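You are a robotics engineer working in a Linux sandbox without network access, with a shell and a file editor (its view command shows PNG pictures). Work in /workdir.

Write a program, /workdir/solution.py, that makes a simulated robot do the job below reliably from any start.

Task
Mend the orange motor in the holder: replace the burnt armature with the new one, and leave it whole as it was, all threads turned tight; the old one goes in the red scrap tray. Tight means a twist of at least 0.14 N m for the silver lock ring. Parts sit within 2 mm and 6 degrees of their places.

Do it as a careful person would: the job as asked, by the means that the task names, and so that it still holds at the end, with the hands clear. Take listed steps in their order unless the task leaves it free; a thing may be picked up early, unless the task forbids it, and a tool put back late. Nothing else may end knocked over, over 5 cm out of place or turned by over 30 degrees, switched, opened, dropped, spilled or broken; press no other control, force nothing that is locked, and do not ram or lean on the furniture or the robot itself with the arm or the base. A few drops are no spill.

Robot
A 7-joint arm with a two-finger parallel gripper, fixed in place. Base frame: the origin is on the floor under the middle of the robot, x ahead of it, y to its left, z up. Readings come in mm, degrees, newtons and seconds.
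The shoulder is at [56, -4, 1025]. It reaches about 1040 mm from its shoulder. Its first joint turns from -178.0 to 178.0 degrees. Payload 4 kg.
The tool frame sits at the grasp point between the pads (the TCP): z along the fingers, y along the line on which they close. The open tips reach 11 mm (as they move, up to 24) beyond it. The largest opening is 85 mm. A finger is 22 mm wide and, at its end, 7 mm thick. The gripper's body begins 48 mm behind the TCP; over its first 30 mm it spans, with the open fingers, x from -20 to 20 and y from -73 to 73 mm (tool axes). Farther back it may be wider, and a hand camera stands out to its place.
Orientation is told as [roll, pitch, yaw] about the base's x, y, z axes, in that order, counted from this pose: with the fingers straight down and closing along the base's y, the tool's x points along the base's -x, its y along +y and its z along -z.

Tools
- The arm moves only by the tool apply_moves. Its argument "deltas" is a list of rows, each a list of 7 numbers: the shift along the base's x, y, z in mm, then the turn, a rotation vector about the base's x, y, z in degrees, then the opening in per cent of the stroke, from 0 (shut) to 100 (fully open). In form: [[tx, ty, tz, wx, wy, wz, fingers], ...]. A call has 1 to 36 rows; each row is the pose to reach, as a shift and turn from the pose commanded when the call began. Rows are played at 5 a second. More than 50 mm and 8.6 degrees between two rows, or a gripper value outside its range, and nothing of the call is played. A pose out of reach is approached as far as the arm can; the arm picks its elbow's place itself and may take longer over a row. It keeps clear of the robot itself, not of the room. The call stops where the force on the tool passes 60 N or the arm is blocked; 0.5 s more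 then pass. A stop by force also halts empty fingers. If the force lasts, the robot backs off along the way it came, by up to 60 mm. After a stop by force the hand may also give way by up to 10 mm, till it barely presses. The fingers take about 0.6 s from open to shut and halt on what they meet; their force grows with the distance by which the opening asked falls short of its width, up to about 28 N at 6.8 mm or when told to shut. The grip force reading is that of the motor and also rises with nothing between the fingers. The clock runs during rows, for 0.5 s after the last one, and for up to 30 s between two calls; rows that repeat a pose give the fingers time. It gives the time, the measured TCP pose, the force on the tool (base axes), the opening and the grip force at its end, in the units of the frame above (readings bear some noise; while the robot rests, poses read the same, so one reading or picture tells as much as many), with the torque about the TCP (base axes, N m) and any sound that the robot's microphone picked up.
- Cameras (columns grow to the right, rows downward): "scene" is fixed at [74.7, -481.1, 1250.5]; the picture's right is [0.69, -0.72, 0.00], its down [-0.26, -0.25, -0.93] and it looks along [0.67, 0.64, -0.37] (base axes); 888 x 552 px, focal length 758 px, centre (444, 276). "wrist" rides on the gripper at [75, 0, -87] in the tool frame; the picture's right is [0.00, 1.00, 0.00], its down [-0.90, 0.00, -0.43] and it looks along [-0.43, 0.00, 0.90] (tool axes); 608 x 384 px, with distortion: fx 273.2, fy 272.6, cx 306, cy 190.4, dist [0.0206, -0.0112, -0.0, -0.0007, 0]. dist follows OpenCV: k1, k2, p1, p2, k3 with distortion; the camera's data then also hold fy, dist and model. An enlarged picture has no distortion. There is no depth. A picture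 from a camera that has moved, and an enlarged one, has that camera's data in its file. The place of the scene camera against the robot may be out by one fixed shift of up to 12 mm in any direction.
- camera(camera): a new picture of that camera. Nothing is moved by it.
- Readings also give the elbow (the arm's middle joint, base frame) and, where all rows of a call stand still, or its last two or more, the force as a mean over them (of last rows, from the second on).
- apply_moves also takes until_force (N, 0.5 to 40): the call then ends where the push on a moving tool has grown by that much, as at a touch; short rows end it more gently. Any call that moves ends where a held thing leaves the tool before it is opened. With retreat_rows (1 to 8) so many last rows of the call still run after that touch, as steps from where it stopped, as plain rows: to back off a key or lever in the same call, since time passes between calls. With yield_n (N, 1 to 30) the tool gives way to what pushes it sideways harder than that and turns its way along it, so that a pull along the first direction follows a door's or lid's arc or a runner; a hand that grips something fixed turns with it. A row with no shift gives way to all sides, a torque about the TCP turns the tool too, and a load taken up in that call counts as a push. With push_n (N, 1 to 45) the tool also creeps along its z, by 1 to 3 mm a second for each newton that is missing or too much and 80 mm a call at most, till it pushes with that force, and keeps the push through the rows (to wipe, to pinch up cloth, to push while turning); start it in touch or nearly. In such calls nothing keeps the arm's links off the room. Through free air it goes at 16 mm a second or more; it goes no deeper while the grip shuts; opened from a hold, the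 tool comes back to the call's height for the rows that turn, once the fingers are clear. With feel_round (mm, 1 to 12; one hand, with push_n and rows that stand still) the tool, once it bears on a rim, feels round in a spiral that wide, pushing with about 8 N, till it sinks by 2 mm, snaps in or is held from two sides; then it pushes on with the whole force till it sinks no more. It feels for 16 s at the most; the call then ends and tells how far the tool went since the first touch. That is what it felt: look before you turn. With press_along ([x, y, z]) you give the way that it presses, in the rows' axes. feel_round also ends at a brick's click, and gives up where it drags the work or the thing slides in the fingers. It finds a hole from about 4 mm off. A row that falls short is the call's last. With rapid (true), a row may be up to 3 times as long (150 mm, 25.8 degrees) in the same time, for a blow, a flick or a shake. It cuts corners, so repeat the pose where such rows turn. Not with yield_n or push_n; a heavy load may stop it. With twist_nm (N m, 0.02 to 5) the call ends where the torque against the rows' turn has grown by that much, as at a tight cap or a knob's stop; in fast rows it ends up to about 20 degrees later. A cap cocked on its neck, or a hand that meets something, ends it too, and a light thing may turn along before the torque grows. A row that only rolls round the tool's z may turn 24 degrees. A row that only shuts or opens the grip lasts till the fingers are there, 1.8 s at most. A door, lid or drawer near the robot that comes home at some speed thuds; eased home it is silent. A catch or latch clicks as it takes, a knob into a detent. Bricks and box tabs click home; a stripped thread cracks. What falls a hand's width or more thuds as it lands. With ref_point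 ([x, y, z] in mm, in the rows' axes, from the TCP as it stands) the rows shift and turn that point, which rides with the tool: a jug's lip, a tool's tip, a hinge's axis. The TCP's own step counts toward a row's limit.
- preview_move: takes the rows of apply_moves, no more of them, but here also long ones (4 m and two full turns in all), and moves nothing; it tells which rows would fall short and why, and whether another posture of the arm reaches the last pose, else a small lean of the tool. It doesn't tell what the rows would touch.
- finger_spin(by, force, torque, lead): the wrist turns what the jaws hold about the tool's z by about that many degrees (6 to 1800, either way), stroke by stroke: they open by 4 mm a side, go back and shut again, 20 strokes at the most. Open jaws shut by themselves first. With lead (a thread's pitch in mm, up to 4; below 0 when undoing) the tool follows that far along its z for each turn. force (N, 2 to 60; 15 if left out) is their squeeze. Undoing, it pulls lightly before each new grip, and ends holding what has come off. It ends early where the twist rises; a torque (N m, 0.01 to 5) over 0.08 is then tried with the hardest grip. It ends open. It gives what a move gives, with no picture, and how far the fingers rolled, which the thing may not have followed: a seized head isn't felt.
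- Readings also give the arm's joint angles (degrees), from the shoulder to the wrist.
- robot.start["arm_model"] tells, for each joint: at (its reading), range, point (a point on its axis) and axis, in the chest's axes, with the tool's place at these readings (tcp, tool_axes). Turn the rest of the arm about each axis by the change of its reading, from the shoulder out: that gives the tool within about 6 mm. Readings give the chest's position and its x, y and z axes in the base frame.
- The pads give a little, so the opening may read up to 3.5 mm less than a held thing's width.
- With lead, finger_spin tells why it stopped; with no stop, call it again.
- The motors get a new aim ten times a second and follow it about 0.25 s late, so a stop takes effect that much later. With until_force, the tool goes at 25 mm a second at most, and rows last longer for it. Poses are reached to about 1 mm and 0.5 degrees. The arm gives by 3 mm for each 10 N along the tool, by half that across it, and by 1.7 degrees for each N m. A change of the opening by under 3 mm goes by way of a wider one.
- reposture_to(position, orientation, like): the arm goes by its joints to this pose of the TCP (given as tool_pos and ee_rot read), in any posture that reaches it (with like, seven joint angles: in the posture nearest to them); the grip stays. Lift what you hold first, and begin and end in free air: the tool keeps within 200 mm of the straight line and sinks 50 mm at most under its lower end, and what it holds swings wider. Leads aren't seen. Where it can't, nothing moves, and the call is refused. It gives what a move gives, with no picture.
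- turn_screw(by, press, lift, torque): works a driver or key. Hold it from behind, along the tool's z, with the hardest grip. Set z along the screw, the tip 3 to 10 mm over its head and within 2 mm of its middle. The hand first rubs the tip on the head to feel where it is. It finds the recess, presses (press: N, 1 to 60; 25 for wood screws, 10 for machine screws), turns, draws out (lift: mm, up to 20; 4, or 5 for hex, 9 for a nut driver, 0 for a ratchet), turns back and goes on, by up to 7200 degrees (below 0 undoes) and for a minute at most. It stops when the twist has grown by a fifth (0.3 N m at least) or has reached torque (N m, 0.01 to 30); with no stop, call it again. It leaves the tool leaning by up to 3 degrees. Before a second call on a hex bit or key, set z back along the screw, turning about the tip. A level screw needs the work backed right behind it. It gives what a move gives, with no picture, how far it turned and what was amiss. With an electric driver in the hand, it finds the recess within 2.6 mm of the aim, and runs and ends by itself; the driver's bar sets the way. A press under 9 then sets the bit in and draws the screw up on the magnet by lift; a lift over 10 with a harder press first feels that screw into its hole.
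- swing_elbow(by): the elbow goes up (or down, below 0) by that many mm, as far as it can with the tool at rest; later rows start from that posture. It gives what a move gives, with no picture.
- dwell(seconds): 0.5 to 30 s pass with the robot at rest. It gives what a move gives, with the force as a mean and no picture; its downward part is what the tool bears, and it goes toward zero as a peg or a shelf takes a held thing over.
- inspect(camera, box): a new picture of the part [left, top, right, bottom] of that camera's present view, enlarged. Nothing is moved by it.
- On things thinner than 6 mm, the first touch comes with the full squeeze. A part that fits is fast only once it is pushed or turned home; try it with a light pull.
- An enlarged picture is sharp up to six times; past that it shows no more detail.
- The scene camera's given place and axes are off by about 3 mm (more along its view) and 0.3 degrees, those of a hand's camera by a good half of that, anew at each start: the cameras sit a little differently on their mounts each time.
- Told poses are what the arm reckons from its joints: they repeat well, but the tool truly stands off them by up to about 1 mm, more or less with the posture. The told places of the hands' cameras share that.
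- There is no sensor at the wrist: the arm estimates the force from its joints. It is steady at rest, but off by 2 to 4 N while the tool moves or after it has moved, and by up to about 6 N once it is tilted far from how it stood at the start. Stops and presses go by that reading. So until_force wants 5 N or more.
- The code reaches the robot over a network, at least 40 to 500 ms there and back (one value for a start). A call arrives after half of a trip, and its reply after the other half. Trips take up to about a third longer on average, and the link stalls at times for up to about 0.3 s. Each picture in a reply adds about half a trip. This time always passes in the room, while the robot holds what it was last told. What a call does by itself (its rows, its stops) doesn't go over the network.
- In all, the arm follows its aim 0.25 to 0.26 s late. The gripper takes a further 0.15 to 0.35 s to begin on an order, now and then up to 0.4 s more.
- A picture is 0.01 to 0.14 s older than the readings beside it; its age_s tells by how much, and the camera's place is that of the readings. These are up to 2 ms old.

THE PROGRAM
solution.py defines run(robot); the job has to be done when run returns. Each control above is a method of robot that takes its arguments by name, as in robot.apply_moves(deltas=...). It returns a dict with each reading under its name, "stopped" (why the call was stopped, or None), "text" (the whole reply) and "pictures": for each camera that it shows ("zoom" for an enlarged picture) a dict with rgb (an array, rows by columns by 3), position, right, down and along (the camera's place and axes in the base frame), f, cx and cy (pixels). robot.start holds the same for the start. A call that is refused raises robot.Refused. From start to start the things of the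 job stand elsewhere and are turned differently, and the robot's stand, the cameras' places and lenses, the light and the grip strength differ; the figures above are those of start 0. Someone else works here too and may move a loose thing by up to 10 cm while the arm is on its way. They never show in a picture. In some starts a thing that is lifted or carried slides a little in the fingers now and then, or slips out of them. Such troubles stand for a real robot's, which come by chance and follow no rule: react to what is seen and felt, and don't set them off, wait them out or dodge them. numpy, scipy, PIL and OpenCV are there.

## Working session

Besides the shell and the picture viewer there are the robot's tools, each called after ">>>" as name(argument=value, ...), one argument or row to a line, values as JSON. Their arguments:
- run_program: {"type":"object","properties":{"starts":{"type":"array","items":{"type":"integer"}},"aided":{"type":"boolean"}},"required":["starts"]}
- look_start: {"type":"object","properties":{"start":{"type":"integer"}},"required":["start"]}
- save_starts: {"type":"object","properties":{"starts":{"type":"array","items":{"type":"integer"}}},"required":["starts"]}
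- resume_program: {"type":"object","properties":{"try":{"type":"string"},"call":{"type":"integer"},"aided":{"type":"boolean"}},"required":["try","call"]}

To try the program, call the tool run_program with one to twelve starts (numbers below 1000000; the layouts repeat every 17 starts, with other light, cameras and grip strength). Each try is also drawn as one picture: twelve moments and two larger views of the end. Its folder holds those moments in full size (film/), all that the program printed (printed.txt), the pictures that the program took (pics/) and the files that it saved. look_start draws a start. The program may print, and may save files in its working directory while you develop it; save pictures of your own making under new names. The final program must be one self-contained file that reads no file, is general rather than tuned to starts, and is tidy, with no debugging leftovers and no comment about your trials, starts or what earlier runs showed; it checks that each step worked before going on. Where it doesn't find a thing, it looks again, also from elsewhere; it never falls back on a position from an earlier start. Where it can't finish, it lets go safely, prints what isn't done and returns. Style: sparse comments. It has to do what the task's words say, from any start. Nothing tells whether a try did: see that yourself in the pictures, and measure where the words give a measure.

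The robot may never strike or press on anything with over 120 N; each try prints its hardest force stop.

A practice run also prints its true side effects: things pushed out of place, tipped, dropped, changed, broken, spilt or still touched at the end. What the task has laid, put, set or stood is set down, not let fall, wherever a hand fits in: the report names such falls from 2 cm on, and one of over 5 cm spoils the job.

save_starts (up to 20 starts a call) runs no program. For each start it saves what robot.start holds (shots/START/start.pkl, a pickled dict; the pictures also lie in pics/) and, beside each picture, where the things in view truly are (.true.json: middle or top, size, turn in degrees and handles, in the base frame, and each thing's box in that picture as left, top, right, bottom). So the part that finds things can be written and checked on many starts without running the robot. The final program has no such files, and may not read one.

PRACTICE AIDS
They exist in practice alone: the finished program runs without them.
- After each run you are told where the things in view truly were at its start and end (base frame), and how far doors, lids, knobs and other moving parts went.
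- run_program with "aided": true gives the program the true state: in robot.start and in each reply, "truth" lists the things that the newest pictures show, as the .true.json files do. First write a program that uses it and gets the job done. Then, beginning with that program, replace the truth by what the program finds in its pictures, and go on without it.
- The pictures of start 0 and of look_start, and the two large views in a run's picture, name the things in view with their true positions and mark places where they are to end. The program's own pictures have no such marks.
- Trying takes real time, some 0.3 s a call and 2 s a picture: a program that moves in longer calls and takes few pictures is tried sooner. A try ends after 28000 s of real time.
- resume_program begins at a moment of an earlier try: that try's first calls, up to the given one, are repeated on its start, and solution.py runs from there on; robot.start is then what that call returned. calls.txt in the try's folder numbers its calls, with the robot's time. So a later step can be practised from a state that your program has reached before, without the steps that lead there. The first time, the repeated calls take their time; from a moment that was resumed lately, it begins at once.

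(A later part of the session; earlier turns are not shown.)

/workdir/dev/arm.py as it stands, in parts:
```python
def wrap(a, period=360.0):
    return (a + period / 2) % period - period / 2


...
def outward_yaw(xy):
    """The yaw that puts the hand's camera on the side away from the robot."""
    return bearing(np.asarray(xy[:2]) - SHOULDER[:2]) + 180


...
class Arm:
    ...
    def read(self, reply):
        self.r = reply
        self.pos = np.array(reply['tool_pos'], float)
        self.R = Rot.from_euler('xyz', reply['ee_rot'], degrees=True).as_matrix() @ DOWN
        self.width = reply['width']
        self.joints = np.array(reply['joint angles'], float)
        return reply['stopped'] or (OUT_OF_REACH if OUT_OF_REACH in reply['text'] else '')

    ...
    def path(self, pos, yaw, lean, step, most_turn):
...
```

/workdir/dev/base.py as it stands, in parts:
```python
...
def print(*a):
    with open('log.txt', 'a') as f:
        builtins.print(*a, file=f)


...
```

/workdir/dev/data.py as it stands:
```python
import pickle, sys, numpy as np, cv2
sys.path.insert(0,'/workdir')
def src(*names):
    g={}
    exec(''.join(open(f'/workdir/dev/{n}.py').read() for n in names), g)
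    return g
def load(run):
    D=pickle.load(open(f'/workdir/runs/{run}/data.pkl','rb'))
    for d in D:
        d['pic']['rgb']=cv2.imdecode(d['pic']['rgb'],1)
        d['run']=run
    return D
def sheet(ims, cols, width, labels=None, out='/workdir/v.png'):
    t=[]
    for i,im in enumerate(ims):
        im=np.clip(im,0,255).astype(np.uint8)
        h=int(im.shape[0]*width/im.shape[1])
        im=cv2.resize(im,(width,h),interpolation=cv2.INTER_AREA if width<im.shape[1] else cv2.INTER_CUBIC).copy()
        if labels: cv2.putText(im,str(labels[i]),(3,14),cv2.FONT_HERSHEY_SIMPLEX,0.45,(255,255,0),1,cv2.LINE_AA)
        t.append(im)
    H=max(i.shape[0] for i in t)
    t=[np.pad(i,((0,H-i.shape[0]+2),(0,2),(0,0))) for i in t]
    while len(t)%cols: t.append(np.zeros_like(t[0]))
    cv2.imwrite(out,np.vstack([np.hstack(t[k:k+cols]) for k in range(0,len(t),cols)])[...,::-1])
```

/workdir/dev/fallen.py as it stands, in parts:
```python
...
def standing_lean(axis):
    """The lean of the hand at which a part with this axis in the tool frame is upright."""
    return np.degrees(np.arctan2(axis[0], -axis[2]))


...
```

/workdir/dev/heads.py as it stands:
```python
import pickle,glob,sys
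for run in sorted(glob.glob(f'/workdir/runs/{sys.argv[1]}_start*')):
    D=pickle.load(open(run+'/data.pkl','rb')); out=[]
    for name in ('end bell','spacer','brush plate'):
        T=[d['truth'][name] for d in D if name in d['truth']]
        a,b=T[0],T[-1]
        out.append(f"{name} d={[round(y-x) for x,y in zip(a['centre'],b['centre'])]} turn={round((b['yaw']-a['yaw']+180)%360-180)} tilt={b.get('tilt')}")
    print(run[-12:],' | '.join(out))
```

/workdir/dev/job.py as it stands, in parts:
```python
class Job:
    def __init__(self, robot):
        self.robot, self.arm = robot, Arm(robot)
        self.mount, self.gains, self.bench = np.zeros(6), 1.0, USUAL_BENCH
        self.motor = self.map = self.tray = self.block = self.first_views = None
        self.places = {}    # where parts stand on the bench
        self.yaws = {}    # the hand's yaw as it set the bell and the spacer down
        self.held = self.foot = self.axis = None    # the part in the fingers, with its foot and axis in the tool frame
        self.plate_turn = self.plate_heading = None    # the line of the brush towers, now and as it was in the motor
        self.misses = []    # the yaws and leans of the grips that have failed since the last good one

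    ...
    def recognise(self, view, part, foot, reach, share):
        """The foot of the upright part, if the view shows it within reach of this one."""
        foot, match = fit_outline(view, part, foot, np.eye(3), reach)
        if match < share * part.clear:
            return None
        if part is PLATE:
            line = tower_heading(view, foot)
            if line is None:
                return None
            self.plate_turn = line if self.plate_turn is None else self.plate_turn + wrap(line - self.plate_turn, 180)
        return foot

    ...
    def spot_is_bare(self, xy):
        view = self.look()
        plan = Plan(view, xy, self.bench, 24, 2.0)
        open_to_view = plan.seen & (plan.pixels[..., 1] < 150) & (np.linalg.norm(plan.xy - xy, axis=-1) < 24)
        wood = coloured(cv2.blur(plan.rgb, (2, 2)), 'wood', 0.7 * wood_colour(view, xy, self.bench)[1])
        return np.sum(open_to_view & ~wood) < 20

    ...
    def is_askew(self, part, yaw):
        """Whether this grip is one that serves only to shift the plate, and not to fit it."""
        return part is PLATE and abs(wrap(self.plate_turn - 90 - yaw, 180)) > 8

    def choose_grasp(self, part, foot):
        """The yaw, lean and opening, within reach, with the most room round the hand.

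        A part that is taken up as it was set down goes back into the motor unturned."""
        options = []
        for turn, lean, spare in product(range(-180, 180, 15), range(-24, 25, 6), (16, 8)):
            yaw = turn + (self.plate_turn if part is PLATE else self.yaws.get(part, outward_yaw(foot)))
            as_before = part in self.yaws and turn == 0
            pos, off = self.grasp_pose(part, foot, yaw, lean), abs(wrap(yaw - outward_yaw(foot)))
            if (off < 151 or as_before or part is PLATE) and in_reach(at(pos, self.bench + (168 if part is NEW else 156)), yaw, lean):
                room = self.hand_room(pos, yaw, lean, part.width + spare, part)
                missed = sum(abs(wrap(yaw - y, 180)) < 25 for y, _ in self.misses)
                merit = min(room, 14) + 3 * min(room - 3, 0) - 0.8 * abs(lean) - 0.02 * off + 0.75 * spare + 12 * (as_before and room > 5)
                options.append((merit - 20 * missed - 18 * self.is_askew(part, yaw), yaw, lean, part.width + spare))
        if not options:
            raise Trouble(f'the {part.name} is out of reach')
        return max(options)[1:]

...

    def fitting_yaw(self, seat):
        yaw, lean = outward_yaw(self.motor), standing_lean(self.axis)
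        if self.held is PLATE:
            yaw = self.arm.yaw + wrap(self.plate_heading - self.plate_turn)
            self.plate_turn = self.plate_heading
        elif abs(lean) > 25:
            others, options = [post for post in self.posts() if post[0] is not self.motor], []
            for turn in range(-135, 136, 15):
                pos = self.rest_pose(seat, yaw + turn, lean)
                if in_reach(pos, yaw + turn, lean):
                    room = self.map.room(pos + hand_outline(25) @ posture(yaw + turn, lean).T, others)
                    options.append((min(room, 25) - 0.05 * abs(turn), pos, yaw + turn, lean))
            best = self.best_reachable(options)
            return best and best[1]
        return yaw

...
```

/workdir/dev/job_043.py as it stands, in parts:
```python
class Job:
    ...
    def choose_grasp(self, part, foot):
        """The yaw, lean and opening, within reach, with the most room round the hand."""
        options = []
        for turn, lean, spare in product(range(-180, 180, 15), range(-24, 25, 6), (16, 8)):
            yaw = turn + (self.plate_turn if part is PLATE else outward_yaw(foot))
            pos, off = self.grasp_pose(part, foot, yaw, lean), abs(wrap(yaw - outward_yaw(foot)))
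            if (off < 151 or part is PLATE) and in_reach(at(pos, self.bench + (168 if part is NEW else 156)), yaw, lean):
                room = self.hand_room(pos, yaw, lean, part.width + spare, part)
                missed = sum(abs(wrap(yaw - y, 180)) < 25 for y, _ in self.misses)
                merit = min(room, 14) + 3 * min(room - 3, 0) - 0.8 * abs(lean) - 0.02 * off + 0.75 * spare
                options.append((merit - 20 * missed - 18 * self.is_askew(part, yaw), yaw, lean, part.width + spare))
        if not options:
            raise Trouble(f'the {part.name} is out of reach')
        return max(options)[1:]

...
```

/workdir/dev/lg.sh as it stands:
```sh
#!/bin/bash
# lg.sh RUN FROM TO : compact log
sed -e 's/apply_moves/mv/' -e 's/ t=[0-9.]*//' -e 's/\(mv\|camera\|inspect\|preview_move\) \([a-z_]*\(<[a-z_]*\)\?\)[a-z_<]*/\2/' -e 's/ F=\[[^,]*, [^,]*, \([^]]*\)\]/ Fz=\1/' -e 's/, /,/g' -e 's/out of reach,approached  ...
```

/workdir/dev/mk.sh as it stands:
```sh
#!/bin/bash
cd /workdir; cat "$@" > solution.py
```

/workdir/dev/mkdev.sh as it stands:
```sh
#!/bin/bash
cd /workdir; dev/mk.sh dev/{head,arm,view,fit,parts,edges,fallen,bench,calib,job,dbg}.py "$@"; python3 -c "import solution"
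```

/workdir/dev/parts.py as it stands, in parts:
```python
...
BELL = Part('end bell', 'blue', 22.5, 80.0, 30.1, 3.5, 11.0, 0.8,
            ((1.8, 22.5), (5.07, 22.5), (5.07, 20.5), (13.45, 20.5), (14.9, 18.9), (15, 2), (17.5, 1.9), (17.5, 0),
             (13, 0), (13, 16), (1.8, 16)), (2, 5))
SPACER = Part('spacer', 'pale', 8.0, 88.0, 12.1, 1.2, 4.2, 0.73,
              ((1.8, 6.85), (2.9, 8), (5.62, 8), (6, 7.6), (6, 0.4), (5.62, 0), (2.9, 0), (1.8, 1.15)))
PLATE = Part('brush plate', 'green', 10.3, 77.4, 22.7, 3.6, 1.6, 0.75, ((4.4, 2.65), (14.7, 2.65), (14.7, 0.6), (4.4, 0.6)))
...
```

```bash
cd /workdir && python3 dev/heads.py 047; for s in 220 229 231; do echo "--- $s"; grep -E "free_spot|choose_grasp|\[end bell\].*lower_to|lower_to<park.*end bell|close_on<take_from_bench.*end bell" runs/047_start$s/log.txt | sed -e 's/ q=\[[^]]*\]//' -e 's/ F=\[[^]]*\]//' | cut -c1-150; done; python3 dev/events.py 047 400
```

```text
047_start220 end bell d=[0, 0, 0] turn=-46 tilt=0 | spacer d=[0, 0, 0] turn=1 tilt=0 | brush plate d=[0, 0, 0] turn=2 tilt=0
047_start221 end bell d=[0, 0, 0] turn=2 tilt=0 | spacer d=[0, 0, 0] turn=0 tilt=0 | brush plate d=[0, 0, 0] turn=-1 tilt=0
047_start222 end bell d=[0, 0, 0] turn=0 tilt=0 | spacer d=[0, 0, 0] turn=0 tilt=0 | brush plate d=[0, 0, 0] turn=0 tilt=0
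047_start223 end bell d=[0, 0, 0] turn=-1 tilt=0 | spacer d=[0, 0, 0] turn=-3 tilt=0 | brush plate d=[0, 0, 0] turn=-1 tilt=0
047_start224 end bell d=[0, 0, 0] turn=0 tilt=0 | spacer d=[0, 0, 0] turn=0 tilt=0 | brush plate d=[0, 0, 0] turn=0 tilt=0
047_start225 end bell d=[0, 0, 0] turn=-1 tilt=0 | spacer d=[0, 0, 0] turn=0 tilt=0 | brush plate d=[0, 0, 0] turn=0 tilt=0
047_start226 end bell d=[0, 0, 0] turn=0 tilt=0 | spacer d=[0, 0, 0] turn=0 tilt=0 | brush plate d=[0, 0, 0] turn=0 tilt=0
047_start227 end bell d=[0, 0, 0] turn=0 tilt=0 | spacer d=[0, 0, 0] turn=-1 tilt=0 | brush plate d=[0, 0, 0] turn=-1 tilt=0
047_start228 end bell d=[0, 0, 0] turn=-4 tilt=0 | spacer d=[0, 1, 0] turn=-2 tilt=0 | brush plate d=[0, 0, 0] turn=0 tilt=0
047_start229 end bell d=[0, 0, 0] turn=-60 tilt=0 | spacer d=[0, 0, 0] turn=0 tilt=0 | brush plate d=[0, 0, 0] turn=0 tilt=0
047_start230 end bell d=[0, 0, 0] turn=0 tilt=0 | spacer d=[0, 0, 0] turn=-63 tilt=0 | brush plate d=[0, 0, 0] turn=-1 tilt=0
047_start231 end bell d=[0, 0, 0] turn=-90 tilt=0 | spacer d=[0, 0, 0] turn=0 tilt=0 | brush plate d=[0, 0, 0] turn=1 tilt=0
--- 220
30 t= preview_move best_reachable<free_spot<feel_bench<calibrate [None] every row is in reach
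   > free_spot [] [[690.4, -64.99], 165.9, 0.0]
65 t= preview_move best_reachable<free_spot<park<remove [lock ring] every row is in reach
   > free_spot [] [[690.4, -74.98], 165.9, 0.0]
83 t= preview_move best_reachable<free_spot<park<remove [end bell] every row is in reach
   > free_spot [] [[730.4, -14.98], 195.9, -0.1]
88 t=241.4 apply_moves lower_to<park<remove [end bell] pos=[730.7, -14.5, 787.0] rot=[0.3, -0.1, -164.3] w=29.9 !! stopped in row 14: TOUCH HELD end b
101 t= preview_move best_reachable<free_spot<park<remove [spacer] every row is in reach
   > free_spot [] [[620.4, -94.98], 135.9, 0.0]
119 t= preview_move best_reachable<free_spot<park<remove [brush plate] every row is in reach
   > free_spot [] [[720.4, -144.98], 195.9, -0.1]
   > choose_grasp ['new armature'] [174.64, 0, 23.7]
   > choose_grasp ['brush plate'] [195.0, 0, 38.7]
   > choose_grasp ['spacer'] [135.9, 0, 28.1]
   > choose_grasp ['end bell'] [240.9, 0, 46.1]
213 t=461.0 apply_moves close_on<take_from_bench<install [end bell] pos=[730.7, -14.3, 787.0] rot=[-0.1, -0.1, -119.2] w=46.1
214 t=462.6 apply_moves close_on<take_from_bench<install [end bell] pos=[731.0, -14.3, 787.0] rot=[-0.1, -0.1, -119.2] w=29.9
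   > choose_grasp ['lock ring'] [218.63, 0, 60.1]
   > choose_grasp ['lock ring'] [228.94, 12, 60.1]
--- 229
30 t= preview_move best_reachable<free_spot<feel_bench<calibrate [None] every row is in reach
   > free_spot [] [[599.84, -83.99], 211.0, 0.0]
66 t= preview_move best_reachable<free_spot<park<remove [lock ring] every row is in reach
   > free_spot [] [[589.85, -83.98], 61.0, 0.0]
84 t= preview_move best_reachable<free_spot<park<remove [end bell] every row is in reach
   > free_spot [] [[729.85, 36.02], 181.0, 0.0]
89 t=282.8 apply_moves lower_to<park<remove [end bell] pos=[730.7, 35.9, 786.1] rot=[0.0, 0.0, -179.0] w=30.0 !! stopped in row 15: TOUCH HELD end bel
102 t= preview_move best_reachable<free_spot<park<remove [spacer] every row is in reach
   > free_spot [] [[539.85, -33.98], 166.0, 0.0]
120 t= preview_move best_reachable<free_spot<park<remove [brush plate] every row is in reach
   > free_spot [] [[729.85, -163.98], 181.0, -0.3]
   > choose_grasp ['new armature'] [174.01, 0, 23.7]
   > choose_grasp ['brush plate'] [181.0, 0, 38.7]
   > choose_grasp ['spacer'] [166.0, 0, 28.1]
   > choose_grasp ['end bell'] [241.0, 0, 46.1]
214 t=546.9 apply_moves close_on<take_from_bench<install [end bell] pos=[730.8, 36.1, 786.7] rot=[0.0, -0.1, -119.2] w=46.4
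215 t=548.9 apply_moves close_on<take_from_bench<install [end bell] pos=[730.9, 36.1, 786.8] rot=[0.0, -0.1, -119.2] w=30.0
   > choose_grasp ['lock ring'] [51.47, 0, 60.1]
--- 231
30 t= preview_move best_reachable<free_spot<feel_bench<calibrate [None] every row is in reach
   > free_spot [] [[327.54, -522.27], 81.27, 0.0]
65 t= preview_move best_reachable<free_spot<park<remove [lock ring] every row is in reach
   > free_spot [] [[337.54, -532.27], 66.27, 0.0]
83 t= preview_move best_reachable<free_spot<park<remove [end bell] every row is in reach
   > free_spot [] [[497.54, -422.27], 81.27, 0.1]
88 t=247.3 apply_moves lower_to<park<remove [end bell] pos=[497.3, -422.8, 786.4] rot=[0.1, 0.0, 81.4] w=30.1 !! stopped in row 14: TOUCH HELD end bel
101 t= preview_move best_reachable<free_spot<park<remove [spacer] every row is in reach
   > free_spot [] [[287.54, -492.27], 156.27, 0.2]
119 t= preview_move best_reachable<free_spot<park<remove [brush plate] every row is in reach
   > free_spot [] [[387.54, -342.27], 126.27, 0.2]
   > choose_grasp ['new armature'] [127.43, 0, 23.7]
   > choose_grasp ['brush plate'] [126.0, 0, 38.7]
   > choose_grasp ['spacer'] [156.27, 0, 28.1]
   > choose_grasp ['end bell'] [171.27, 0, 46.1]
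218 t=482.0 apply_moves close_on<take_from_bench<install [end bell] pos=[497.4, -422.8, 786.9] rot=[0.1, -0.1, 171.3] w=46.1
219 t=483.6 apply_moves close_on<take_from_bench<install [end bell] pos=[497.4, -422.8, 786.9] rot=[0.1, -0.1, 171.3] w=30.1
   > choose_grasp ['lock ring'] [193.1, 0, 60.1]
047_start220 DONE -170 -170 -170 -170 -170 -170 -170 170 170 170 170 170 170 135T 2T
    63 held lock ring [-0.19, 0.18, -0.98] p-0.75 m0.66; 234 search lock ring
047_start221 DONE -170 -170 -170 -170 -170 -170 -170 170 170 170 170 170 170 145T 1T
    68 held lock ring [0.12, -0.95, -3.78] p-0.33 m0.88; 83 detour; 94 detour; 128 park brush plate high 1.88; 211 detour; 215 detour; 221 search end bell; 226 detour
047_start222 DONE -170 -170 -170 -170 -170 -170 -170 170 170 170 170 170 170 136T 1T
    64 held lock ring [0.85, 0.61, -1.13] p-0.83 m0.69
047_start223 DONE -170 -170 -170 -170 -170 -170 -170 170 170 170 170 170 170 135T 8T
    63 held lock ring [0.13, -0.03, -2.83] p2.18 m0.58; 128 detour; 187 fit_in brush plate high 1.73; 188 held brush plate [0.0, 0.21, -0.6] p-5.65 m0.56; 244 fit_in lock ring high 10.51
047_start224 DONE -170 -170 -170 -170 -170 -170 -170 170 170 170 170 170 170 136T 1T
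    63 held lock ring [-0.86, 0.15, -0.06] p-0.98 m0.68; 70 park lock ring high 1.61
047_start225 DONE -170 -170 -170 -170 -170 -170 -170 170 170 170 170 170 170 136T 2T
    63 held lock ring [-0.88, -0.12, -1.89] p-1.85 m0.64; 119 detour; 130 detour; 175 detour; 186 detour
047_start226 DONE -170 -170 -170 -170 -170 -170 -170 170 170 170 170 170 170 135T 10T
    64 held lock ring [0.78, -0.19, -1.37] p-0.41 m0.63; 202 held spacer [-0.18, -0.35, -0.03] p4.42 m0.85
047_start227 DONE -170 -170 -170 -170 -170 -170 -170 170 170 170 170 170 170 135T 1T
    63 held lock ring [0.19, 0.3, -3.35] p0.77 m0.63
047_start228 DONE -170 -170 -170 -170 -170 -170 -170 170 170 170 170 170 170 135T 1T
    64 held lock ring [0.66, -0.0, 3.0] p-4.74 m0.58; 69 held lock ring [0.11, 0.58, -4.58] p2.66 m0.91; 217 rise end bell:  heard: thud | stopped in row 9: the held thing left the too; 223 not in motor end bell; 227 search end bell; 263 fit_in lock ring high 10.23; 267 fit_in lock ring high 9.32
047_start229 DONE -170 -170 -170 -170 -170 -170 -170 170 170 170 170 170 170 144T 2T
    64 held lock ring [0.15, -0.3, -1.87] p-1.05 m0.64
047_start230 DONE -170 -170 -170 -170 -170 -170 -170 170 170 170 170 170 170 136T 1T
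    64 held lock ring [0.22, -0.02, 1.92] p2.47 m0.64; 71 park lock ring high 2.37; 165 held new armature [2.14, 0.6, -0.46] p-2.11 m0.74; 167 fit_in new armature high 24.43; 171 fit_in new armature high -2.08; 203 travel spacer:  heard: thud | stopped in row 7: the held thing left the too; 208 not in motor spacer; 212 search spacer
047_start231 DONE -170 -170 -170 -170 -170 -170 -170 170 170 170 170 170 170 136T 8T
    70 park lock ring high 3.12; 203 fit_in spacer high 15.21; 243 fit_in lock ring high 11.08
```

```bash
cd /workdir && cp dev/job_043.py dev/job.py && python3 - <<'E'
p='dev/job.py'; s=open(p).read()
def rep(a,b):
    global s
    assert s.count(a)==1,(a,s.count(a)); s=s.replace(a,b)
rep("""        self.places = {}    # where parts stand on the bench
""","""        self.places = {}    # where parts stand on the bench
        self.yaws = {}    # the hand's yaw as it set the bell and the spacer down
""")
rep('''            yaw = turn + (self.plate_turn if part is PLATE else outward_yaw(foot))
''','''            yaw = turn + (self.plate_turn if part is PLATE else self.yaws.get(part, outward_yaw(foot)))
''')
rep('''                options.append((merit - 20 * missed - 18 * self.is_askew(part, yaw), yaw, lean, part.width + spare))
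''','''                merit -= 20 * missed + 18 * self.is_askew(part, yaw) + 0.12 * abs(turn) * (part in self.yaws)
                options.append((merit, yaw, lean, part.width + spare))
''')
rep("""            if part is PLATE:
                self.plate_turn += turn
            if self.spot_is_bare(xy):
""","""            if part is PLATE:
                self.plate_turn += turn
            elif part in (BELL, SPACER):
                self.yaws[part] = yaw
            if self.spot_is_bare(xy):
""")
rep("""    def fitting_yaw(self, seat):
        yaw, lean = outward_yaw(self.motor), standing_lean(self.axis)
""","""    def fitting_yaw(self, seat):
        \"\"\"The yaw at which the held part sits in the motor as it did before, or as near to that as the hand has room for.\"\"\"
        yaw, lean = outward_yaw(self.motor), standing_lean(self.axis)
        back = wrap(self.arm.yaw - self.yaws.pop(self.held, self.arm.yaw))
""")
rep("""        elif abs(lean) > 25:
            others,""","""        elif abs(lean) > 25 or abs(back) > 5:
            others,""")
rep("""options.append((min(room, 25) - 0.05 * abs(turn), pos, yaw + turn, lean))""",
    """options.append((min(room, 25) - 0.05 * abs(turn - back * (abs(lean) <= 25)), pos, yaw + turn, lean))""")
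open(p,'w').write(s)
E
python3 - <<'E'
p='/workdir/dev/job.py'; s=open(p).read()
s=s.replace("0.05 * abs(turn - back * (abs(lean) <= 25))","0.05 * abs(turn - back)")
s=s.replace("""        back = wrap(self.arm.yaw - self.yaws.pop(self.held, self.arm.yaw))
""","""        back = wrap(self.arm.yaw - self.yaws.pop(self.held, self.arm.yaw)) * (abs(lean) <= 25)
""")
open(p,'w').write(s)
E
diff dev/job_043.py dev/job.py; bash dev/mkdev.sh
```

```text
8a9
>         self.yaws = {}    # the hand's yaw as it set the bell and the spacer down
298c299
<             yaw = turn + (self.plate_turn if part is PLATE else outward_yaw(foot))
---
>             yaw = turn + (self.plate_turn if part is PLATE else self.yaws.get(part, outward_yaw(foot)))
304c305,306
<                 options.append((merit - 20 * missed - 18 * self.is_askew(part, yaw), yaw, lean, part.width + spare))
---
>                 merit -= 20 * missed + 18 * self.is_askew(part, yaw) + 0.12 * abs(turn) * (part in self.yaws)
>                 options.append((merit, yaw, lean, part.width + spare))
446a449,450
>             elif part in (BELL, SPACER):
>                 self.yaws[part] = yaw
464a469
>         """The yaw at which the held part sits in the motor as it did before, or as near to that as the hand has room for."""
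465a471
>         back = wrap(self.arm.yaw - self.yaws.pop(self.held, self.arm.yaw)) * (abs(lean) <= 25)
469c475
<         elif abs(lean) > 25:
---
>         elif abs(lean) > 25 or abs(back) > 5:
475c481
<                     options.append((min(room, 25) - 0.05 * abs(turn), pos, yaw + turn, lean))
---
>                     options.append((min(room, 25) - 0.05 * abs(turn - back), pos, yaw + turn, lean))
```

>>> run_program(
  starts=[237,246,248,232,233,234,235,236],
  aided=true,
)

```text
start 237: the program ran to its end; ended at 798 s after 287 calls; force stops 0; side effects: none; picture: runs/048_start237/film.png
truly, at the start (base frame, mm): new armature middle [564.0, -52.0, 802.0], turned -86.0 degrees; blue end bell middle [630.0, 5.0, 851.0], turned -90.0 degrees; silver lock ring middle [630.0, 5.0, 840.0], turned -90.0 degrees; red scrap tray top [610.0, -230.0, 764.0], turned -93.0 degrees; motor leaflet middle [622.0, 295.0, 893.0], turned -90.0 degrees; beech block middle [564.0, -52.0, 770.0], turned -78.0 degrees
truly, at the end (base frame, mm): new armature middle [630.0, 5.0, 829.0], turned -79.0 degrees; blue end bell middle [630.0, 5.0, 851.0], turned 165.0 degrees; silver lock ring middle [630.0, 5.0, 840.0], turned -129.0 degrees; burnt armature middle [613.0, -237.0, 775.0], turned -3.0 degrees; red scrap tray top [610.0, -230.0, 764.0], turned -93.0 degrees; beech block middle [564.0, -52.0, 770.0], turned -78.0 degrees; motor leaflet middle [622.0, 295.0, 893.0], turned -90.0 degrees; red scrap tray middle [610.0, -230.0, 772.0], turned -93.0 degrees; insulating tape middle [795.0, -90.0, 769.0], turned 90.0 degrees

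start 246: the program ran to its end; ended at 759 s after 308 calls; force stops 0; side effects: none; picture: runs/048_start246/film.png
truly, at the start (base frame, mm): new armature middle [684.0, -71.0, 802.0], turned -70.0 degrees; blue end bell middle [630.0, 5.0, 851.0], turned -90.0 degrees; silver lock ring middle [630.0, 5.0, 840.0], turned -90.0 degrees; red scrap tray top [610.0, -230.0, 764.0], turned -93.0 degrees; beech block middle [684.0, -71.0, 770.0], turned -62.0 degrees; red scrap tray middle [610.0, -230.0, 772.0], turned -93.0 degrees; motor leaflet middle [631.0, 336.0, 893.0], turned -91.0 degrees
truly, at the end (base frame, mm): new armature middle [630.0, 5.0, 829.0], turned -64.0 degrees; blue end bell middle [630.0, 5.0, 851.0], turned -87.0 degrees; silver lock ring middle [630.0, 5.0, 840.0], turned -95.0 degrees; burnt armature middle [608.0, -221.0, 775.0], turned 178.0 degrees; red scrap tray top [610.0, -230.0, 764.0], turned -93.0 degrees; beech block middle [684.0, -71.0, 770.0], turned -62.0 degrees; red scrap tray middle [610.0, -230.0, 772.0], turned -93.0 degrees; motor leaflet middle [631.0, 336.0, 893.0], turned -91.0 degrees; insulating tape middle [795.0, -90.0, 769.0], turned 90.0 degrees
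truly, parts that move: flat parts box lid turns from 0 (shut) to 170 (open) degrees: -0 at the start, -0 to -0 on the way, -0 at the end

start 248: the program ran to its end; ended at 750 s after 284 calls; force stops 0; side effects: none; picture: runs/048_start248/film.png
truly, at the start (base frame, mm): new armature middle [441.0, -504.0, 802.0], turned -109.0 degrees; blue end bell middle [378.0, -442.0, 851.0], turned -135.0 degrees; silver lock ring middle [378.0, -442.0, 840.0], turned -135.0 degrees; red scrap tray top [198.0, -594.0, 764.0], turned -138.0 degrees
truly, at the end (base frame, mm): new armature middle [378.0, -442.0, 829.0], turned -109.0 degrees; blue end bell middle [379.0, -442.0, 851.0], turned -133.0 degrees; silver lock ring middle [378.0, -442.0, 840.0], turned 120.0 degrees; burnt armature middle [197.0, -592.0, 775.0], turned 133.0 degrees; red scrap tray top [198.0, -594.0, 764.0], turned -138.0 degrees; beech block middle [441.0, -504.0, 770.0], turned -101.0 degrees; red scrap tray middle [198.0, -594.0, 772.0], turned -138.0 degrees; insulating tape middle [428.0, -626.0, 769.0], turned 45.0 degrees; motor leaflet middle [655.0, -164.0, 893.0], turned -135.0 degrees
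truly, parts that move: flat parts box lid turns from 0 (shut) to 170 (open) degrees: -0 at the start, -0 to -0 on the way, -0 at the end

start 232: the program ran to its end; ended at 734 s after 283 calls; force stops 0; side effects: none; picture: runs/048_start232/film.png
truly, at the start (base frame, mm): new armature middle [731.0, -75.0, 802.0], turned -83.0 degrees; blue end bell middle [680.0, 5.0, 851.0], turned -90.0 degrees; silver lock ring middle [680.0, 5.0, 840.0], turned -90.0 degrees; red scrap tray top [660.0, -230.0, 764.0], turned -93.0 degrees; motor leaflet middle [689.0, 393.0, 893.0], turned -89.0 degrees
truly, at the end (base frame, mm): new armature middle [680.0, 5.0, 829.0], turned -76.0 degrees; blue end bell middle [680.0, 5.0, 851.0], turned -90.0 degrees; silver lock ring middle [680.0, 5.0, 840.0], turned -82.0 degrees; burnt armature middle [659.0, -221.0, 775.0], turned 177.0 degrees; red scrap tray top [661.0, -233.0, 764.0], turned -93.0 degrees; beech block middle [731.0, -76.0, 770.0], turned -75.0 degrees; red scrap tray middle [661.0, -233.0, 772.0], turned -93.0 degrees; insulating tape middle [845.0, -90.0, 769.0], turned 90.0 degrees
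truly, parts that move: flat parts box lid turns from 0 (shut) to 170 (open) degrees: -0 at the start, -0 to -0 on the way, -0 at the end

start 233: the program ran to its end; ended at 837 s after 293 calls; force stops 0; side effects: none; picture: runs/048_start233/film.png
truly, at the start (base frame, mm): new armature middle [571.0, -64.0, 802.0], turned -123.0 degrees; blue end bell middle [630.0, 5.0, 851.0], turned -90.0 degrees; silver lock ring middle [630.0, 5.0, 840.0], turned -90.0 degrees; red scrap tray top [610.0, -230.0, 764.0], turned -93.0 degrees; beech block middle [571.0, -64.0, 770.0], turned -115.0 degrees; red scrap tray middle [610.0, -230.0, 772.0], turned -93.0 degrees
truly, at the end (base frame, mm): new armature middle [630.0, 5.0, 829.0], turned -115.0 degrees; blue end bell middle [630.0, 5.0, 851.0], turned -90.0 degrees; silver lock ring middle [630.0, 5.0, 840.0], turned -120.0 degrees; burnt armature middle [609.0, -227.0, 775.0], turned 175.0 degrees; red scrap tray top [610.0, -230.0, 764.0], turned -93.0 degrees; beech block middle [571.0, -64.0, 770.0], turned -115.0 degrees; red scrap tray middle [610.0, -230.0, 772.0], turned -93.0 degrees; insulating tape middle [795.0, -90.0, 769.0], turned 90.0 degrees; motor leaflet middle [633.0, 366.0, 893.0], turned -91.0 degrees
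truly, parts that move: flat parts box lid turns from 0 (shut) to 170 (open) degrees: -0 at the start, -0 to -0 on the way, -0 at the end

start 234: the program ran to its end; ended at 664 s after 279 calls; force stops 0; side effects: none; picture: runs/048_start234/film.png
truly, at the start (base frame, mm): new armature middle [571.0, 348.0, 802.0], turned -76.0 degrees; blue end bell middle [548.0, 484.0, 851.0], turned -45.0 degrees; silver lock ring middle [548.0, 484.0, 840.0], turned -45.0 degrees; red scrap tray top [700.0, 304.0, 764.0], turned -48.0 degrees
truly, at the end (base frame, mm): new armature middle [548.0, 484.0, 829.0], turned -65.0 degrees; blue end bell middle [548.0, 484.0, 851.0], turned -44.0 degrees; silver lock ring middle [548.0, 484.0, 840.0], turned 121.0 degrees; burnt armature middle [690.0, 312.0, 775.0], turned -138.0 degrees; red scrap tray top [701.0, 303.0, 764.0], turned -48.0 degrees; beech block middle [571.0, 348.0, 770.0], turned -68.0 degrees; red scrap tray middle [701.0, 303.0, 772.0], turned -48.0 degrees; motor leaflet middle [308.0, 718.0, 893.0], turned -46.0 degrees; insulating tape middle [732.0, 534.0, 769.0], turned 135.0 degrees
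truly, parts that move: flat parts box lid turns from 0 (shut) to 170 (open) degrees: -0 at the start, -0 to -0 on the way, -0 at the end

start 235: the program ran to its end; ended at 1053 s after 336 calls; force stops 0; side effects: none; picture: runs/048_start235/film.png
truly, at the start (base frame, mm): new armature middle [663.0, -37.0, 802.0], turned -69.0 degrees; blue end bell middle [580.0, 5.0, 851.0], turned -90.0 degrees; silver lock ring middle [580.0, 5.0, 840.0], turned -90.0 degrees; red scrap tray top [560.0, -230.0, 764.0], turned -93.0 degrees; beech block middle [663.0, -37.0, 770.0], turned -61.0 degrees; motor leaflet middle [583.0, 374.0, 893.0], turned -93.0 degrees
truly, at the end (base frame, mm): new armature middle [580.0, 5.0, 829.0], turned -66.0 degrees; blue end bell middle [580.0, 5.0, 851.0], turned -90.0 degrees; silver lock ring middle [580.0, 5.0, 840.0], turned 41.0 degrees; burnt armature middle [557.0, -223.0, 775.0], turned 176.0 degrees; red scrap tray top [560.0, -231.0, 764.0], turned -93.0 degrees; beech block middle [663.0, -36.0, 770.0], turned -61.0 degrees; red scrap tray middle [560.0, -231.0, 772.0], turned -93.0 degrees; insulating tape middle [745.0, -90.0, 769.0], turned 90.0 degrees; motor leaflet middle [583.0, 374.0, 893.0], turned -93.0 degrees
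truly, parts that move: flat parts box lid turns from 0 (shut) to 170 (open) degrees: -0 at the start, -0 to -0 on the way, -0 at the end

start 236: the program ran to its end; ended at 689 s after 284 calls; force stops 0; side effects: none; picture: runs/048_start236/film.png
truly, at the start (base frame, mm): new armature middle [778.0, 32.0, 802.0], turned -87.0 degrees; blue end bell middle [730.0, 105.0, 851.0], turned -90.0 degrees; silver lock ring middle [730.0, 105.0, 840.0], turned -90.0 degrees; red scrap tray top [710.0, -130.0, 764.0], turned -93.0 degrees
truly, at the end (base frame, mm): new armature middle [730.0, 105.0, 829.0], turned -80.0 degrees; blue end bell middle [730.0, 105.0, 851.0], turned -89.0 degrees; silver lock ring middle [730.0, 105.0, 840.0], turned 91.0 degrees; burnt armature middle [711.0, -127.0, 775.0], turned 178.0 degrees; red scrap tray top [710.0, -130.0, 764.0], turned -93.0 degrees; beech block middle [778.0, 32.0, 770.0], turned -79.0 degrees; red scrap tray middle [710.0, -130.0, 772.0], turned -93.0 degrees; insulating tape middle [895.0, 10.0, 769.0], turned 90.0 degrees
truly, parts that move: flat parts box lid turns from 0 (shut) to 170 (open) degrees: -0 at the start, -0 to -0 on the way, -0 at the end
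```

```bash
cd /workdir && python3 dev/heads.py 048; python3 dev/events.py 048 400
```

```text
048_start232 end bell d=[0, 0, 0] turn=0 tilt=0 | spacer d=[0, 0, 0] turn=-2 tilt=0 | brush plate d=[0, 0, 0] turn=0 tilt=0
048_start233 end bell d=[0, 0, 0] turn=0 tilt=0 | spacer d=[0, 0, 0] turn=1 tilt=0 | brush plate d=[0, 0, 0] turn=0 tilt=0
048_start234 end bell d=[0, 0, 0] turn=1 tilt=0 | spacer d=[0, 0, 0] turn=0 tilt=0 | brush plate d=[0, 0, 0] turn=0 tilt=0
048_start235 end bell d=[0, 0, 0] turn=0 tilt=0 | spacer d=[0, 0, 0] turn=0 tilt=0 | brush plate d=[0, 0, 0] turn=0 tilt=0
048_start236 end bell d=[0, 0, 0] turn=1 tilt=0 | spacer d=[0, 1, 0] turn=0 tilt=0 | brush plate d=[0, 0, 0] turn=0 tilt=0
048_start237 end bell d=[0, 0, 0] turn=-105 tilt=0 | spacer d=[0, 0, 0] turn=-1 tilt=0 | brush plate d=[0, 0, 0] turn=0 tilt=0
048_start246 end bell d=[0, 0, 0] turn=3 tilt=0 | spacer d=[0, 0, 0] turn=143 tilt=0 | brush plate d=[0, 0, 0] turn=0 tilt=0
048_start248 end bell d=[1, 0, 0] turn=2 tilt=0 | spacer d=[0, 0, 0] turn=0 tilt=0 | brush plate d=[0, 0, 0] turn=0 tilt=0
048_start232 DONE -170 -170 -170 -170 -170 -170 -170 170 170 170 170 170 170 135T 2T
    63 held lock ring [-0.14, 0.55, 2.99] p-3.34 m0.66; 68 held lock ring [0.7, 0.06, -3.76] p3.14 m0.96; 241 fit_in lock ring high 10.4
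048_start233 DONE -170 -170 -170 -170 -170 -170 -170 170 170 170 170 170 170 170 170 170 2T 60 27T 60 60 60 60
    63 held lock ring [-0.23, 0.21, -3.26] p0.35 m0.65
048_start234 DONE -170 -170 -170 -170 -170 -170 -170 170 170 170 170 170 170 135T 1T
048_start235 DONE -170 -170 -170 -170 -170 -170 -170 -170 -170 -170 -170 -170 -170 -170 -170 170 170 170 170 170 170 136T 60 22T 2T
    64 held lock ring [-0.06, 0.09, -2.71] p1.34 m0.53; 95 held lock ring [0.27, 0.82, 0.63] p1.63 m0.66; 102 park lock ring high 1.63; 197 held new armature [2.97, 0.8, -1.86] p-3.0 m0.61; 199 fit_in new armature high 22.26; 200 held new armature [-3.53, 0.15, 0.2] p4.97 m0.92; 203 fit_in new armature high -2.11; 216 search brush plate; 233 held brush plate [-0.35, -0.49, -2.89] p1.29 m0.97; 235 fit_
048_start236 DONE -170 -170 -170 -170 -170 -170 -170 170 170 170 170 170 170 170 2T 1T
    64 held lock ring [0.41, 0.31, -1.49] p-0.86 m0.69; 239 fit_in lock ring high 9.17; 240 held lock ring [0.14, 0.04, 0.02] p-4.82 m0.85
048_start237 DONE -170 -170 -170 -170 -170 -170 -170 170 170 170 170 170 170 135T 60 60 60 60 1T
    70 park lock ring high 1.61; 217 detour
048_start246 DONE -170 -170 -170 -170 -170 -170 -170 170 170 170 170 170 170 135T 10T
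    64 held lock ring [-0.3, -0.08, -1.02] p0.64 m0.69; 71 park lock ring high 2.86; 185 fit_in brush plate high 4.59; 186 held brush plate [-0.15, -0.26, -3.01] p-2.12 m0.67; 201 travel spacer:  heard: thud | stopped in row 7: the held thing left the too; 206 not in motor spacer; 210 search spacer; 266 held lock ring [0.41, 0.04, 0.01] p2.68 m0.62; 268 fit_in lock ring high 8.22; 269 held lock ring [
048_start248 DONE -170 -170 -170 -170 -170 -170 -170 170 170 170 170 170 170 135T 1T
    63 held lock ring [-0.64, 0.59, -2.16] p-0.68 m0.7; 165 held new armature [1.23, 0.2, -0.81] p-1.19 m0.57; 242 fit_in lock ring high 9.39
```

```bash
cd /workdir && for s in 233 235; do echo "--- $s"; grep "finger_spin" runs/048_start$s/log.txt | sed -e 's/ q=\[[^]]*\]//' -e 's/ t=[0-9.]* finger_spin stroke</ /' -e 's/\[lock ring\]//' -e 's/ rot=\[[^]]*\]//' -e 's/joints allow[^|]*|//' | cut -c1-250; done; echo; grep -E "free_spot \[|choose_grasp|best_reachable \[|bell.*fit_in" runs/048_start237/log.txt | sed -e 's/ q=\[[^]]*\]//' | cut -c1-160 | tail -22
```

```text
--- 233
44 undo_ring  pos=[629.8, 5.2, 859.2] F=[-0.1, -0.2, 0.3] w=66.6 !! fingers rolled: -170.0 | strokes: 3
47 undo_ring  pos=[629.2, 4.9, 859.0] F=[0.1, -1.0, 1.4] w=65.3 !! fingers rolled: -170.0 | strokes: 2
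50 undo_ring  pos=[628.9, 4.7, 858.7] F=[0.0, 0.3, 0.5] w=66.6 !! fingers rolled: -170.0 | strokes: 2
53 undo_ring  pos=[629.3, 4.7, 859.2] F=[-0.1, -0.4, 1.2] w=65.3 !! fingers rolled: -170.0 | strokes: 2
56 undo_ring  pos=[629.0, 4.9, 859.1] F=[0.0, -0.4, 0.0] w=65.3 !! fingers rolled: -170.0 | strokes: 2
59 undo_ring  pos=[629.2, 4.8, 859.1] F=[0.4, -1.2, -0.3] w=66.6 !! fingers rolled: -170.0 | strokes: 2
62 undo_ring  pos=[629.6, 5.0, 864.3] F=[-0.9, -0.6, 0.2] w=44.2 !! fingers rolled: -170.0 | strokes: 2 | stopped: it has come off its thread and is still held MOVED lock ring [631.0, 5.0, 849.0] yaw 14.0 tilt 0
247 tighten_ring  pos=[630.1, 5.0, 857.7] F=[-0.3, 0.2, 1.8] w=66.6 !! fingers rolled: 170.0 | strokes: 2
250 tighten_ring  pos=[629.4, 4.9, 858.4] F=[0.7, 0.1, 1.0] w=66.6 !! fingers rolled: 170.0 | strokes: 2
253 tighten_ring  pos=[628.9, 4.5, 857.9] F=[-0.1, -0.1, 0.5] w=65.3 !! fingers rolled: 170.0 | strokes: 2
256 tighten_ring  pos=[629.2, 4.9, 858.2] F=[0.0, -0.3, 1.8] w=66.6 !! fingers rolled: 170.0 | strokes: 2
259 tighten_ring  pos=[628.7, 4.9, 858.2] F=[0.5, -1.0, 0.8] w=66.6 !! fingers rolled: 170.0 | strokes: 2
262 tighten_ring  pos=[628.7, 4.7, 858.1] F=[-0.9, -0.1, 1.4] w=65.3 !! fingers rolled: 170.0 | strokes: 2
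265 tighten_ring  pos=[629.4, 5.1, 858.0] F=[-0.1, 0.3, 1.8] w=66.6 !! fingers rolled: 170.0 | strokes: 2
268 tighten_ring  pos=[628.7, 4.7, 857.8] F=[-0.2, 0.1, 1.2] w=65.3 !! fingers rolled: 170.0 | strokes: 2
271 tighten_ring  pos=[630.1, 5.6, 859.5] F=[0.0, 0.0, 0.6] w=65.3 !! fingers rolled: 170.0 | strokes: 2
274 tighten_ring  pos=[629.9, 5.3, 857.9] F=[-0.3, 0.2, 1.1] w=65.3 !! fingers rolled: 2.0 | strokes: 2 | stopped: the twist at the wrist rose to the torque asked for
276 tighten_ring  pos=[629.6, 5.1, 858.5] F=[-0.5, 0.1, 1.5] w=65.3 !! fingers rolled: 60.0 | strokes: 1
278 tighten_ring  pos=[630.0, 5.0, 858.9] F=[-0.6, -0.7, 0.0] w=65.3 !! fingers rolled: 27.0 | strokes: 2 | stopped: the twist at the wrist rose to the torque asked for
280 tighten_ring  pos=[629.5, 4.8, 858.0] F=[-0.1, -0.2, 0.6] w=65.3 !! fingers rolled: 60.0 | strokes: 1
282 tighten_ring  pos=[629.6, 4.6, 858.8] F=[-1.0, 0.8, 0.2] w=65.3 !! fingers rolled: 60.0 | strokes: 3
284 tighten_ring  pos=[629.2, 5.1, 858.5] F=[-0.5, -0.3, 1.0] w=65.3 !! fingers rolled: 60.0 | strokes: 1
286 tighten_ring  pos=[630.1, 4.4, 858.2] F=[-0.4, 0.6, 1.2] w=65.3 !! fingers rolled: 60.0 | strokes: 1
--- 235
45 undo_ring  pos=[580.4, 5.6, 859.4] F=[0.6, 1.4, 0.1] w=65.2 !! fingers rolled: -170.0 | strokes: 3
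48 undo_ring  pos=[580.6, 5.7, 859.9] F=[1.6, -1.4, 2.0] w=65.2 !! fingers rolled: -170.0 | strokes: 2
51 undo_ring  pos=[580.0, 5.5, 859.4] F=[0.9, 0.0, 0.4] w=65.2 !! fingers rolled: -170.0 | strokes: 2
54 undo_ring  pos=[579.9, 5.4, 859.2] F=[0.2, -1.9, 0.7] w=65.2 !! fingers rolled: -170.0 | strokes: 2
57 undo_ring  pos=[580.4, 5.6, 859.3] F=[0.0, 1.1, 0.6] w=65.2 !! fingers rolled: -170.0 | strokes: 2
60 undo_ring  pos=[580.2, 5.4, 859.2] F=[0.3, 0.3, 0.4] w=65.2 !! fingers rolled: -170.0 | strokes: 2
63 undo_ring  pos=[579.9, 5.3, 864.2] F=[0.8, -1.3, 0.9] w=44.0 !! fingers rolled: -170.0 | strokes: 2 | stopped: it has come off its thread and is still held MOVED lock ring [580.0, 5.0, 848.0] yaw 18.0 tilt 0
73 undo_ring  pos=[579.7, 5.4, 859.0] F=[1.9, 0.1, 1.1] w=65.2 !! fingers rolled: -170.0 | strokes: 3
76 undo_ring  pos=[579.1, 5.0, 859.2] F=[1.6, 0.0, 1.0] w=65.2 !! fingers rolled: -170.0 | strokes: 3
79 undo_ring  pos=[582.2, 6.2, 857.9] F=[0.8, 0.1, 1.1] w=65.2 !! fingers rolled: -170.0 | strokes: 3
82 undo_ring  pos=[578.3, 4.8, 859.6] F=[0.4, -1.8, 1.3] w=65.2 !! fingers rolled: -170.0 | strokes: 3
85 undo_ring  pos=[579.5, 5.2, 859.6] F=[1.3, -1.3, -0.3] w=65.2 !! fingers rolled: -170.0 | strokes: 3
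88 undo_ring  pos=[578.8, 5.2, 859.4] F=[0.6, 0.4, 0.3] w=65.2 !! fingers rolled: -170.0 | strokes: 3
91 undo_ring  pos=[579.2, 5.0, 859.1] F=[0.4, 0.4, 0.9] w=65.2 !! fingers rolled: -170.0 | strokes: 3
94 undo_ring  pos=[580.2, 5.3, 863.5] F=[1.1, 0.7, 0.0] w=43.6 !! fingers rolled: -170.0 | strokes: 3 | stopped: it has come off its thread and is still held MOVED lock ring [580.0, 5.0, 849.0] yaw 126.0 tilt 0
305 tighten_ring  pos=[580.0, 5.2, 858.4] F=[0.4, -0.2, 0.4] w=65.2 !! fingers rolled: 170.0 | strokes: 2
308 tighten_ring  pos=[579.4, 5.1, 858.1] F=[1.7, -1.0, 0.0] w=65.2 !! fingers rolled: 170.0 | strokes: 2
311 tighten_ring  pos=[580.2, 5.6, 858.8] F=[0.9, 0.0, 1.2] w=65.2 !! fingers rolled: 170.0 | strokes: 2
314 tighten_ring  pos=[580.2, 5.8, 857.8] F=[-1.4, 0.0, -1.1] w=65.2 !! fingers rolled: 170.0 | strokes: 2
317 tighten_ring  pos=[580.1, 5.3, 859.1] F=[2.6, -0.7, 1.3] w=65.2 !! fingers rolled: 170.0 | strokes: 2
320 tighten_ring  pos=[580.5, 5.9, 858.4] F=[-0.8, 0.0, 1.3] w=65.2 !! fingers rolled: 170.0 | strokes: 2
323 tighten_ring  pos=[579.8, 5.2, 858.0] F=[0.5, -1.2, 1.0] w=65.2 !! fingers rolled: 136.0 | strokes: 3 | stopped: the twist at the wrist rose to the torque asked for
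325 tighten_ring  pos=[579.8, 5.1, 859.1] F=[0.8, -1.2, 0.7] w=66.0 !! fingers rolled: 60.0 | strokes: 3
327 tighten_ring  pos=[579.7, 5.5, 859.1] F=[2.1, 0.4, 1.6] w=65.2 !! fingers rolled: 22.0 | strokes: 2 | stopped: the twist at the wrist rose to the torque asked for
329 tighten_ring  pos=[580.0, 5.2, 858.7] F=[1.5, 0.1, 0.7] w=65.2 !! fingers rolled: 2.0 | strokes: 2 | stopped: the twist at the wrist rose to the torque asked for

   > best_reachable [] [[700.28, -53.84, 783.46], 181.01, 0.0]
   > free_spot [] [[700.28, -53.84], 181.01, 0.0]
   > best_reachable [] [[700.36, -63.98, 781.58], 166.01, 0.0]
   > free_spot [] [[700.28, -63.84], 166.01, 0.0]
   > best_reachable [] [[740.02, -3.91, 787.2], 196.01, 0.2]
   > free_spot [] [[740.28, -3.84], 196.01, 0.2]
   > best_reachable [] [[630.65, -94.2, 785.4], 136.01, -0.1]
   > free_spot [] [[630.28, -93.84], 136.01, -0.1]
   > best_reachable [] [[730.5, -143.83, 787.2], 181.01, 0.1]
   > free_spot [] [[730.28, -143.84], 181.01, 0.1]
   > best_reachable [] [[610.06, -257.06, 800.21], 267.27, 42.0]
   > choose_grasp ['new armature'] [174.74, 0, 23.7]
   > choose_grasp ['brush plate'] [180.0, 0, 38.7]
   > choose_grasp ['spacer'] [136.01, 0, 28.1]
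   > choose_grasp ['end bell'] [211.01, 0, 46.1]
   > best_reachable [] [[630.28, 6.18, 866.6], 91.01, -0.1]
   > choose_grasp ['lock ring'] [189.74, 0, 60.1]
```

```bash
cd /workdir && dev/lg.sh 048_start235 63 80 190 | sed -e 's/ q=\[[^]]*\]//' ; python3 - <<'E'
import pickle,glob,sys,numpy as np
sys.path.insert(0,'dev')
from data import *
rows=[]
for run in sorted(glob.glob('runs/04[278]_start*')):
    D=pickle.load(open(run+'/data.pkl','rb'))
    T=[d['truth']['lock ring'] for d in D if 'lock ring' in d['truth']]
    rows.append(f"{run[-3:]}:{round((T[-2]['yaw']-T[-3]['yaw'])%360)}/{round((T[-3]['yaw']-T[-2]['yaw'])%360)}@{T[-3]['centre'][2]:.0f}>{T[-2]['centre'][2]:.0f}")
print(' '.join(rows))
D=load('048_start235')
S=[d for d in D if 60<d['n']<103]
sheet([d['pic']['rgb'] for d in S][:4],2,608,[f"{d['n']} {d['where']}" for d in S][:4])
E
grep -h "fit_held lock ring" runs/04[0278]_start*/log.txt | awk '{print $NF}' | sort -n | head -20 | tr '\n' ' '
```

```text
63 finger_spin stroke<undo_ring [lock ring] pos=[579.9,5.3,864.2] rot=[0.0,0.0,-159.1] Fz=0.9 w=44.0 !! fingers rolled: -170.0 | strokes: 2 | stopped: it has come off
64 see_held<undo_ring [lock ring]
   > fit_held lock ring shift [-0.06,0.09,-2.71] pitch 1.34 match 0.53
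65 lower_to<undo_ring [lock ring] pos=[580.0,5.4,859.1] rot=[0.0,0.0,-159.1] Fz=1.7 w=44.0 !! stopped in row 7: TOUCH HELD lock ring [-0.1,0.4,16.1] tilt 0
   > lower_to [] 0.81
66 let_go<undo_ring [lock ring] pos=[580.0,5.4,859.1] rot=[0.0,0.0,-159.1] Fz=1.3 w=58.4
67 let_go<undo_ring [lock ring] pos=[579.5,5.3,880.6] rot=[0.0,0.0,-159.1] Fz=1.9 w=58.4
68 rise<travel [lock ring] pos=[580.0,5.3,915.5] rot=[0.0,0.0,-159.1] Fz=0.5 w=58.4
69 travel<stroke [lock ring] pos=[579.8,5.2,915.1] rot=[-0.1,-0.1,38.1] Fz=1.2 w=64.4
70 travel<stroke [lock ring] pos=[579.7,4.4,915.6] rot=[-0.1,-0.1,30.9] Fz=1.8 w=64.4
71 travel<stroke [lock ring] pos=[579.5,4.2,894.8] rot=[-0.1,-0.1,30.9] Fz=0.8 w=64.4
72 stroke<undo_ring [lock ring] pos=[579.8,4.4,858.2] rot=[-0.1,-0.1,30.9] Fz=2.8 w=64.4
73 finger_spin stroke<undo_ring [lock ring] pos=[579.7,5.4,859.0] rot=[0.1,-0.1,-160.9] Fz=1.1 w=65.2 !! fingers rolled: -170.0 | strokes: 3
74 stroke<undo_ring [lock ring] pos=[579.2,4.8,858.2] rot=[0.1,0.0,38.2] Fz=0.7 w=65.2
75 stroke<undo_ring [lock ring] pos=[579.4,4.4,858.9] rot=[0.1,-0.1,31.1] Fz=1.9 w=65.2
76 finger_spin stroke<undo_ring [lock ring] pos=[579.1,5.0,859.2] rot=[0.0,-0.1,-160.5] Fz=1.0 w=65.2 !! fingers rolled: -170.0 | strokes: 3
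77 stroke<undo_ring [lock ring] pos=[579.9,4.2,858.9] rot=[0.1,0.0,38.4] Fz=0.6 w=65.2
78 stroke<undo_ring [lock ring] pos=[579.6,5.0,858.1] rot=[0.0,-0.1,31.1] Fz=1.1 w=65.2
79 finger_spin stroke<undo_ring [lock ring] pos=[582.2,6.2,857.9] rot=[0.3,0.0,-160.4] Fz=1.1 w=65.2 !! fingers rolled: -170.0 | strokes: 3
80 stroke<undo_ring [lock ring] pos=[580.1,4.7,858.4] rot=[0.0,0.1,38.3] Fz=0.8 w=65.2
152:258/102@843>840 154:258/102@843>840 155:257/103@843>840 156:256/104@843>840 157:260/100@843>840 158:259/101@843>840 159:260/100@843>840 160:262/98@843>840 161:262/98@843>840 163:258/102@843>840 166:258/102@843>840 168:256/104@843>840 220:260/100@843>840 221:260/100@843>840 222:254/106@843>840 223:249/111@843>840 224:262/98@843>840 225:259/101@843>840 226:252/108@843>840 227:260/100@843>840 228:258/102@843>840 229:261/99@843>840 230:255/105@843>840 231:258/102@843>840 232:256/104@843>840 233:254/106@843>840 234:260/100@843>840 235:254/106@843>840 236:247/113@843>840 237:256/104@843>840 246:256/104@843>840 248:260/100@843>840
0.49 0.53 0.57 0.58 0.58 0.58 0.62 0.63 0.63 0.63 0.63 0.63 0.64 0.64 0.64 0.65 0.65 0.65 0.65 0.65 
```

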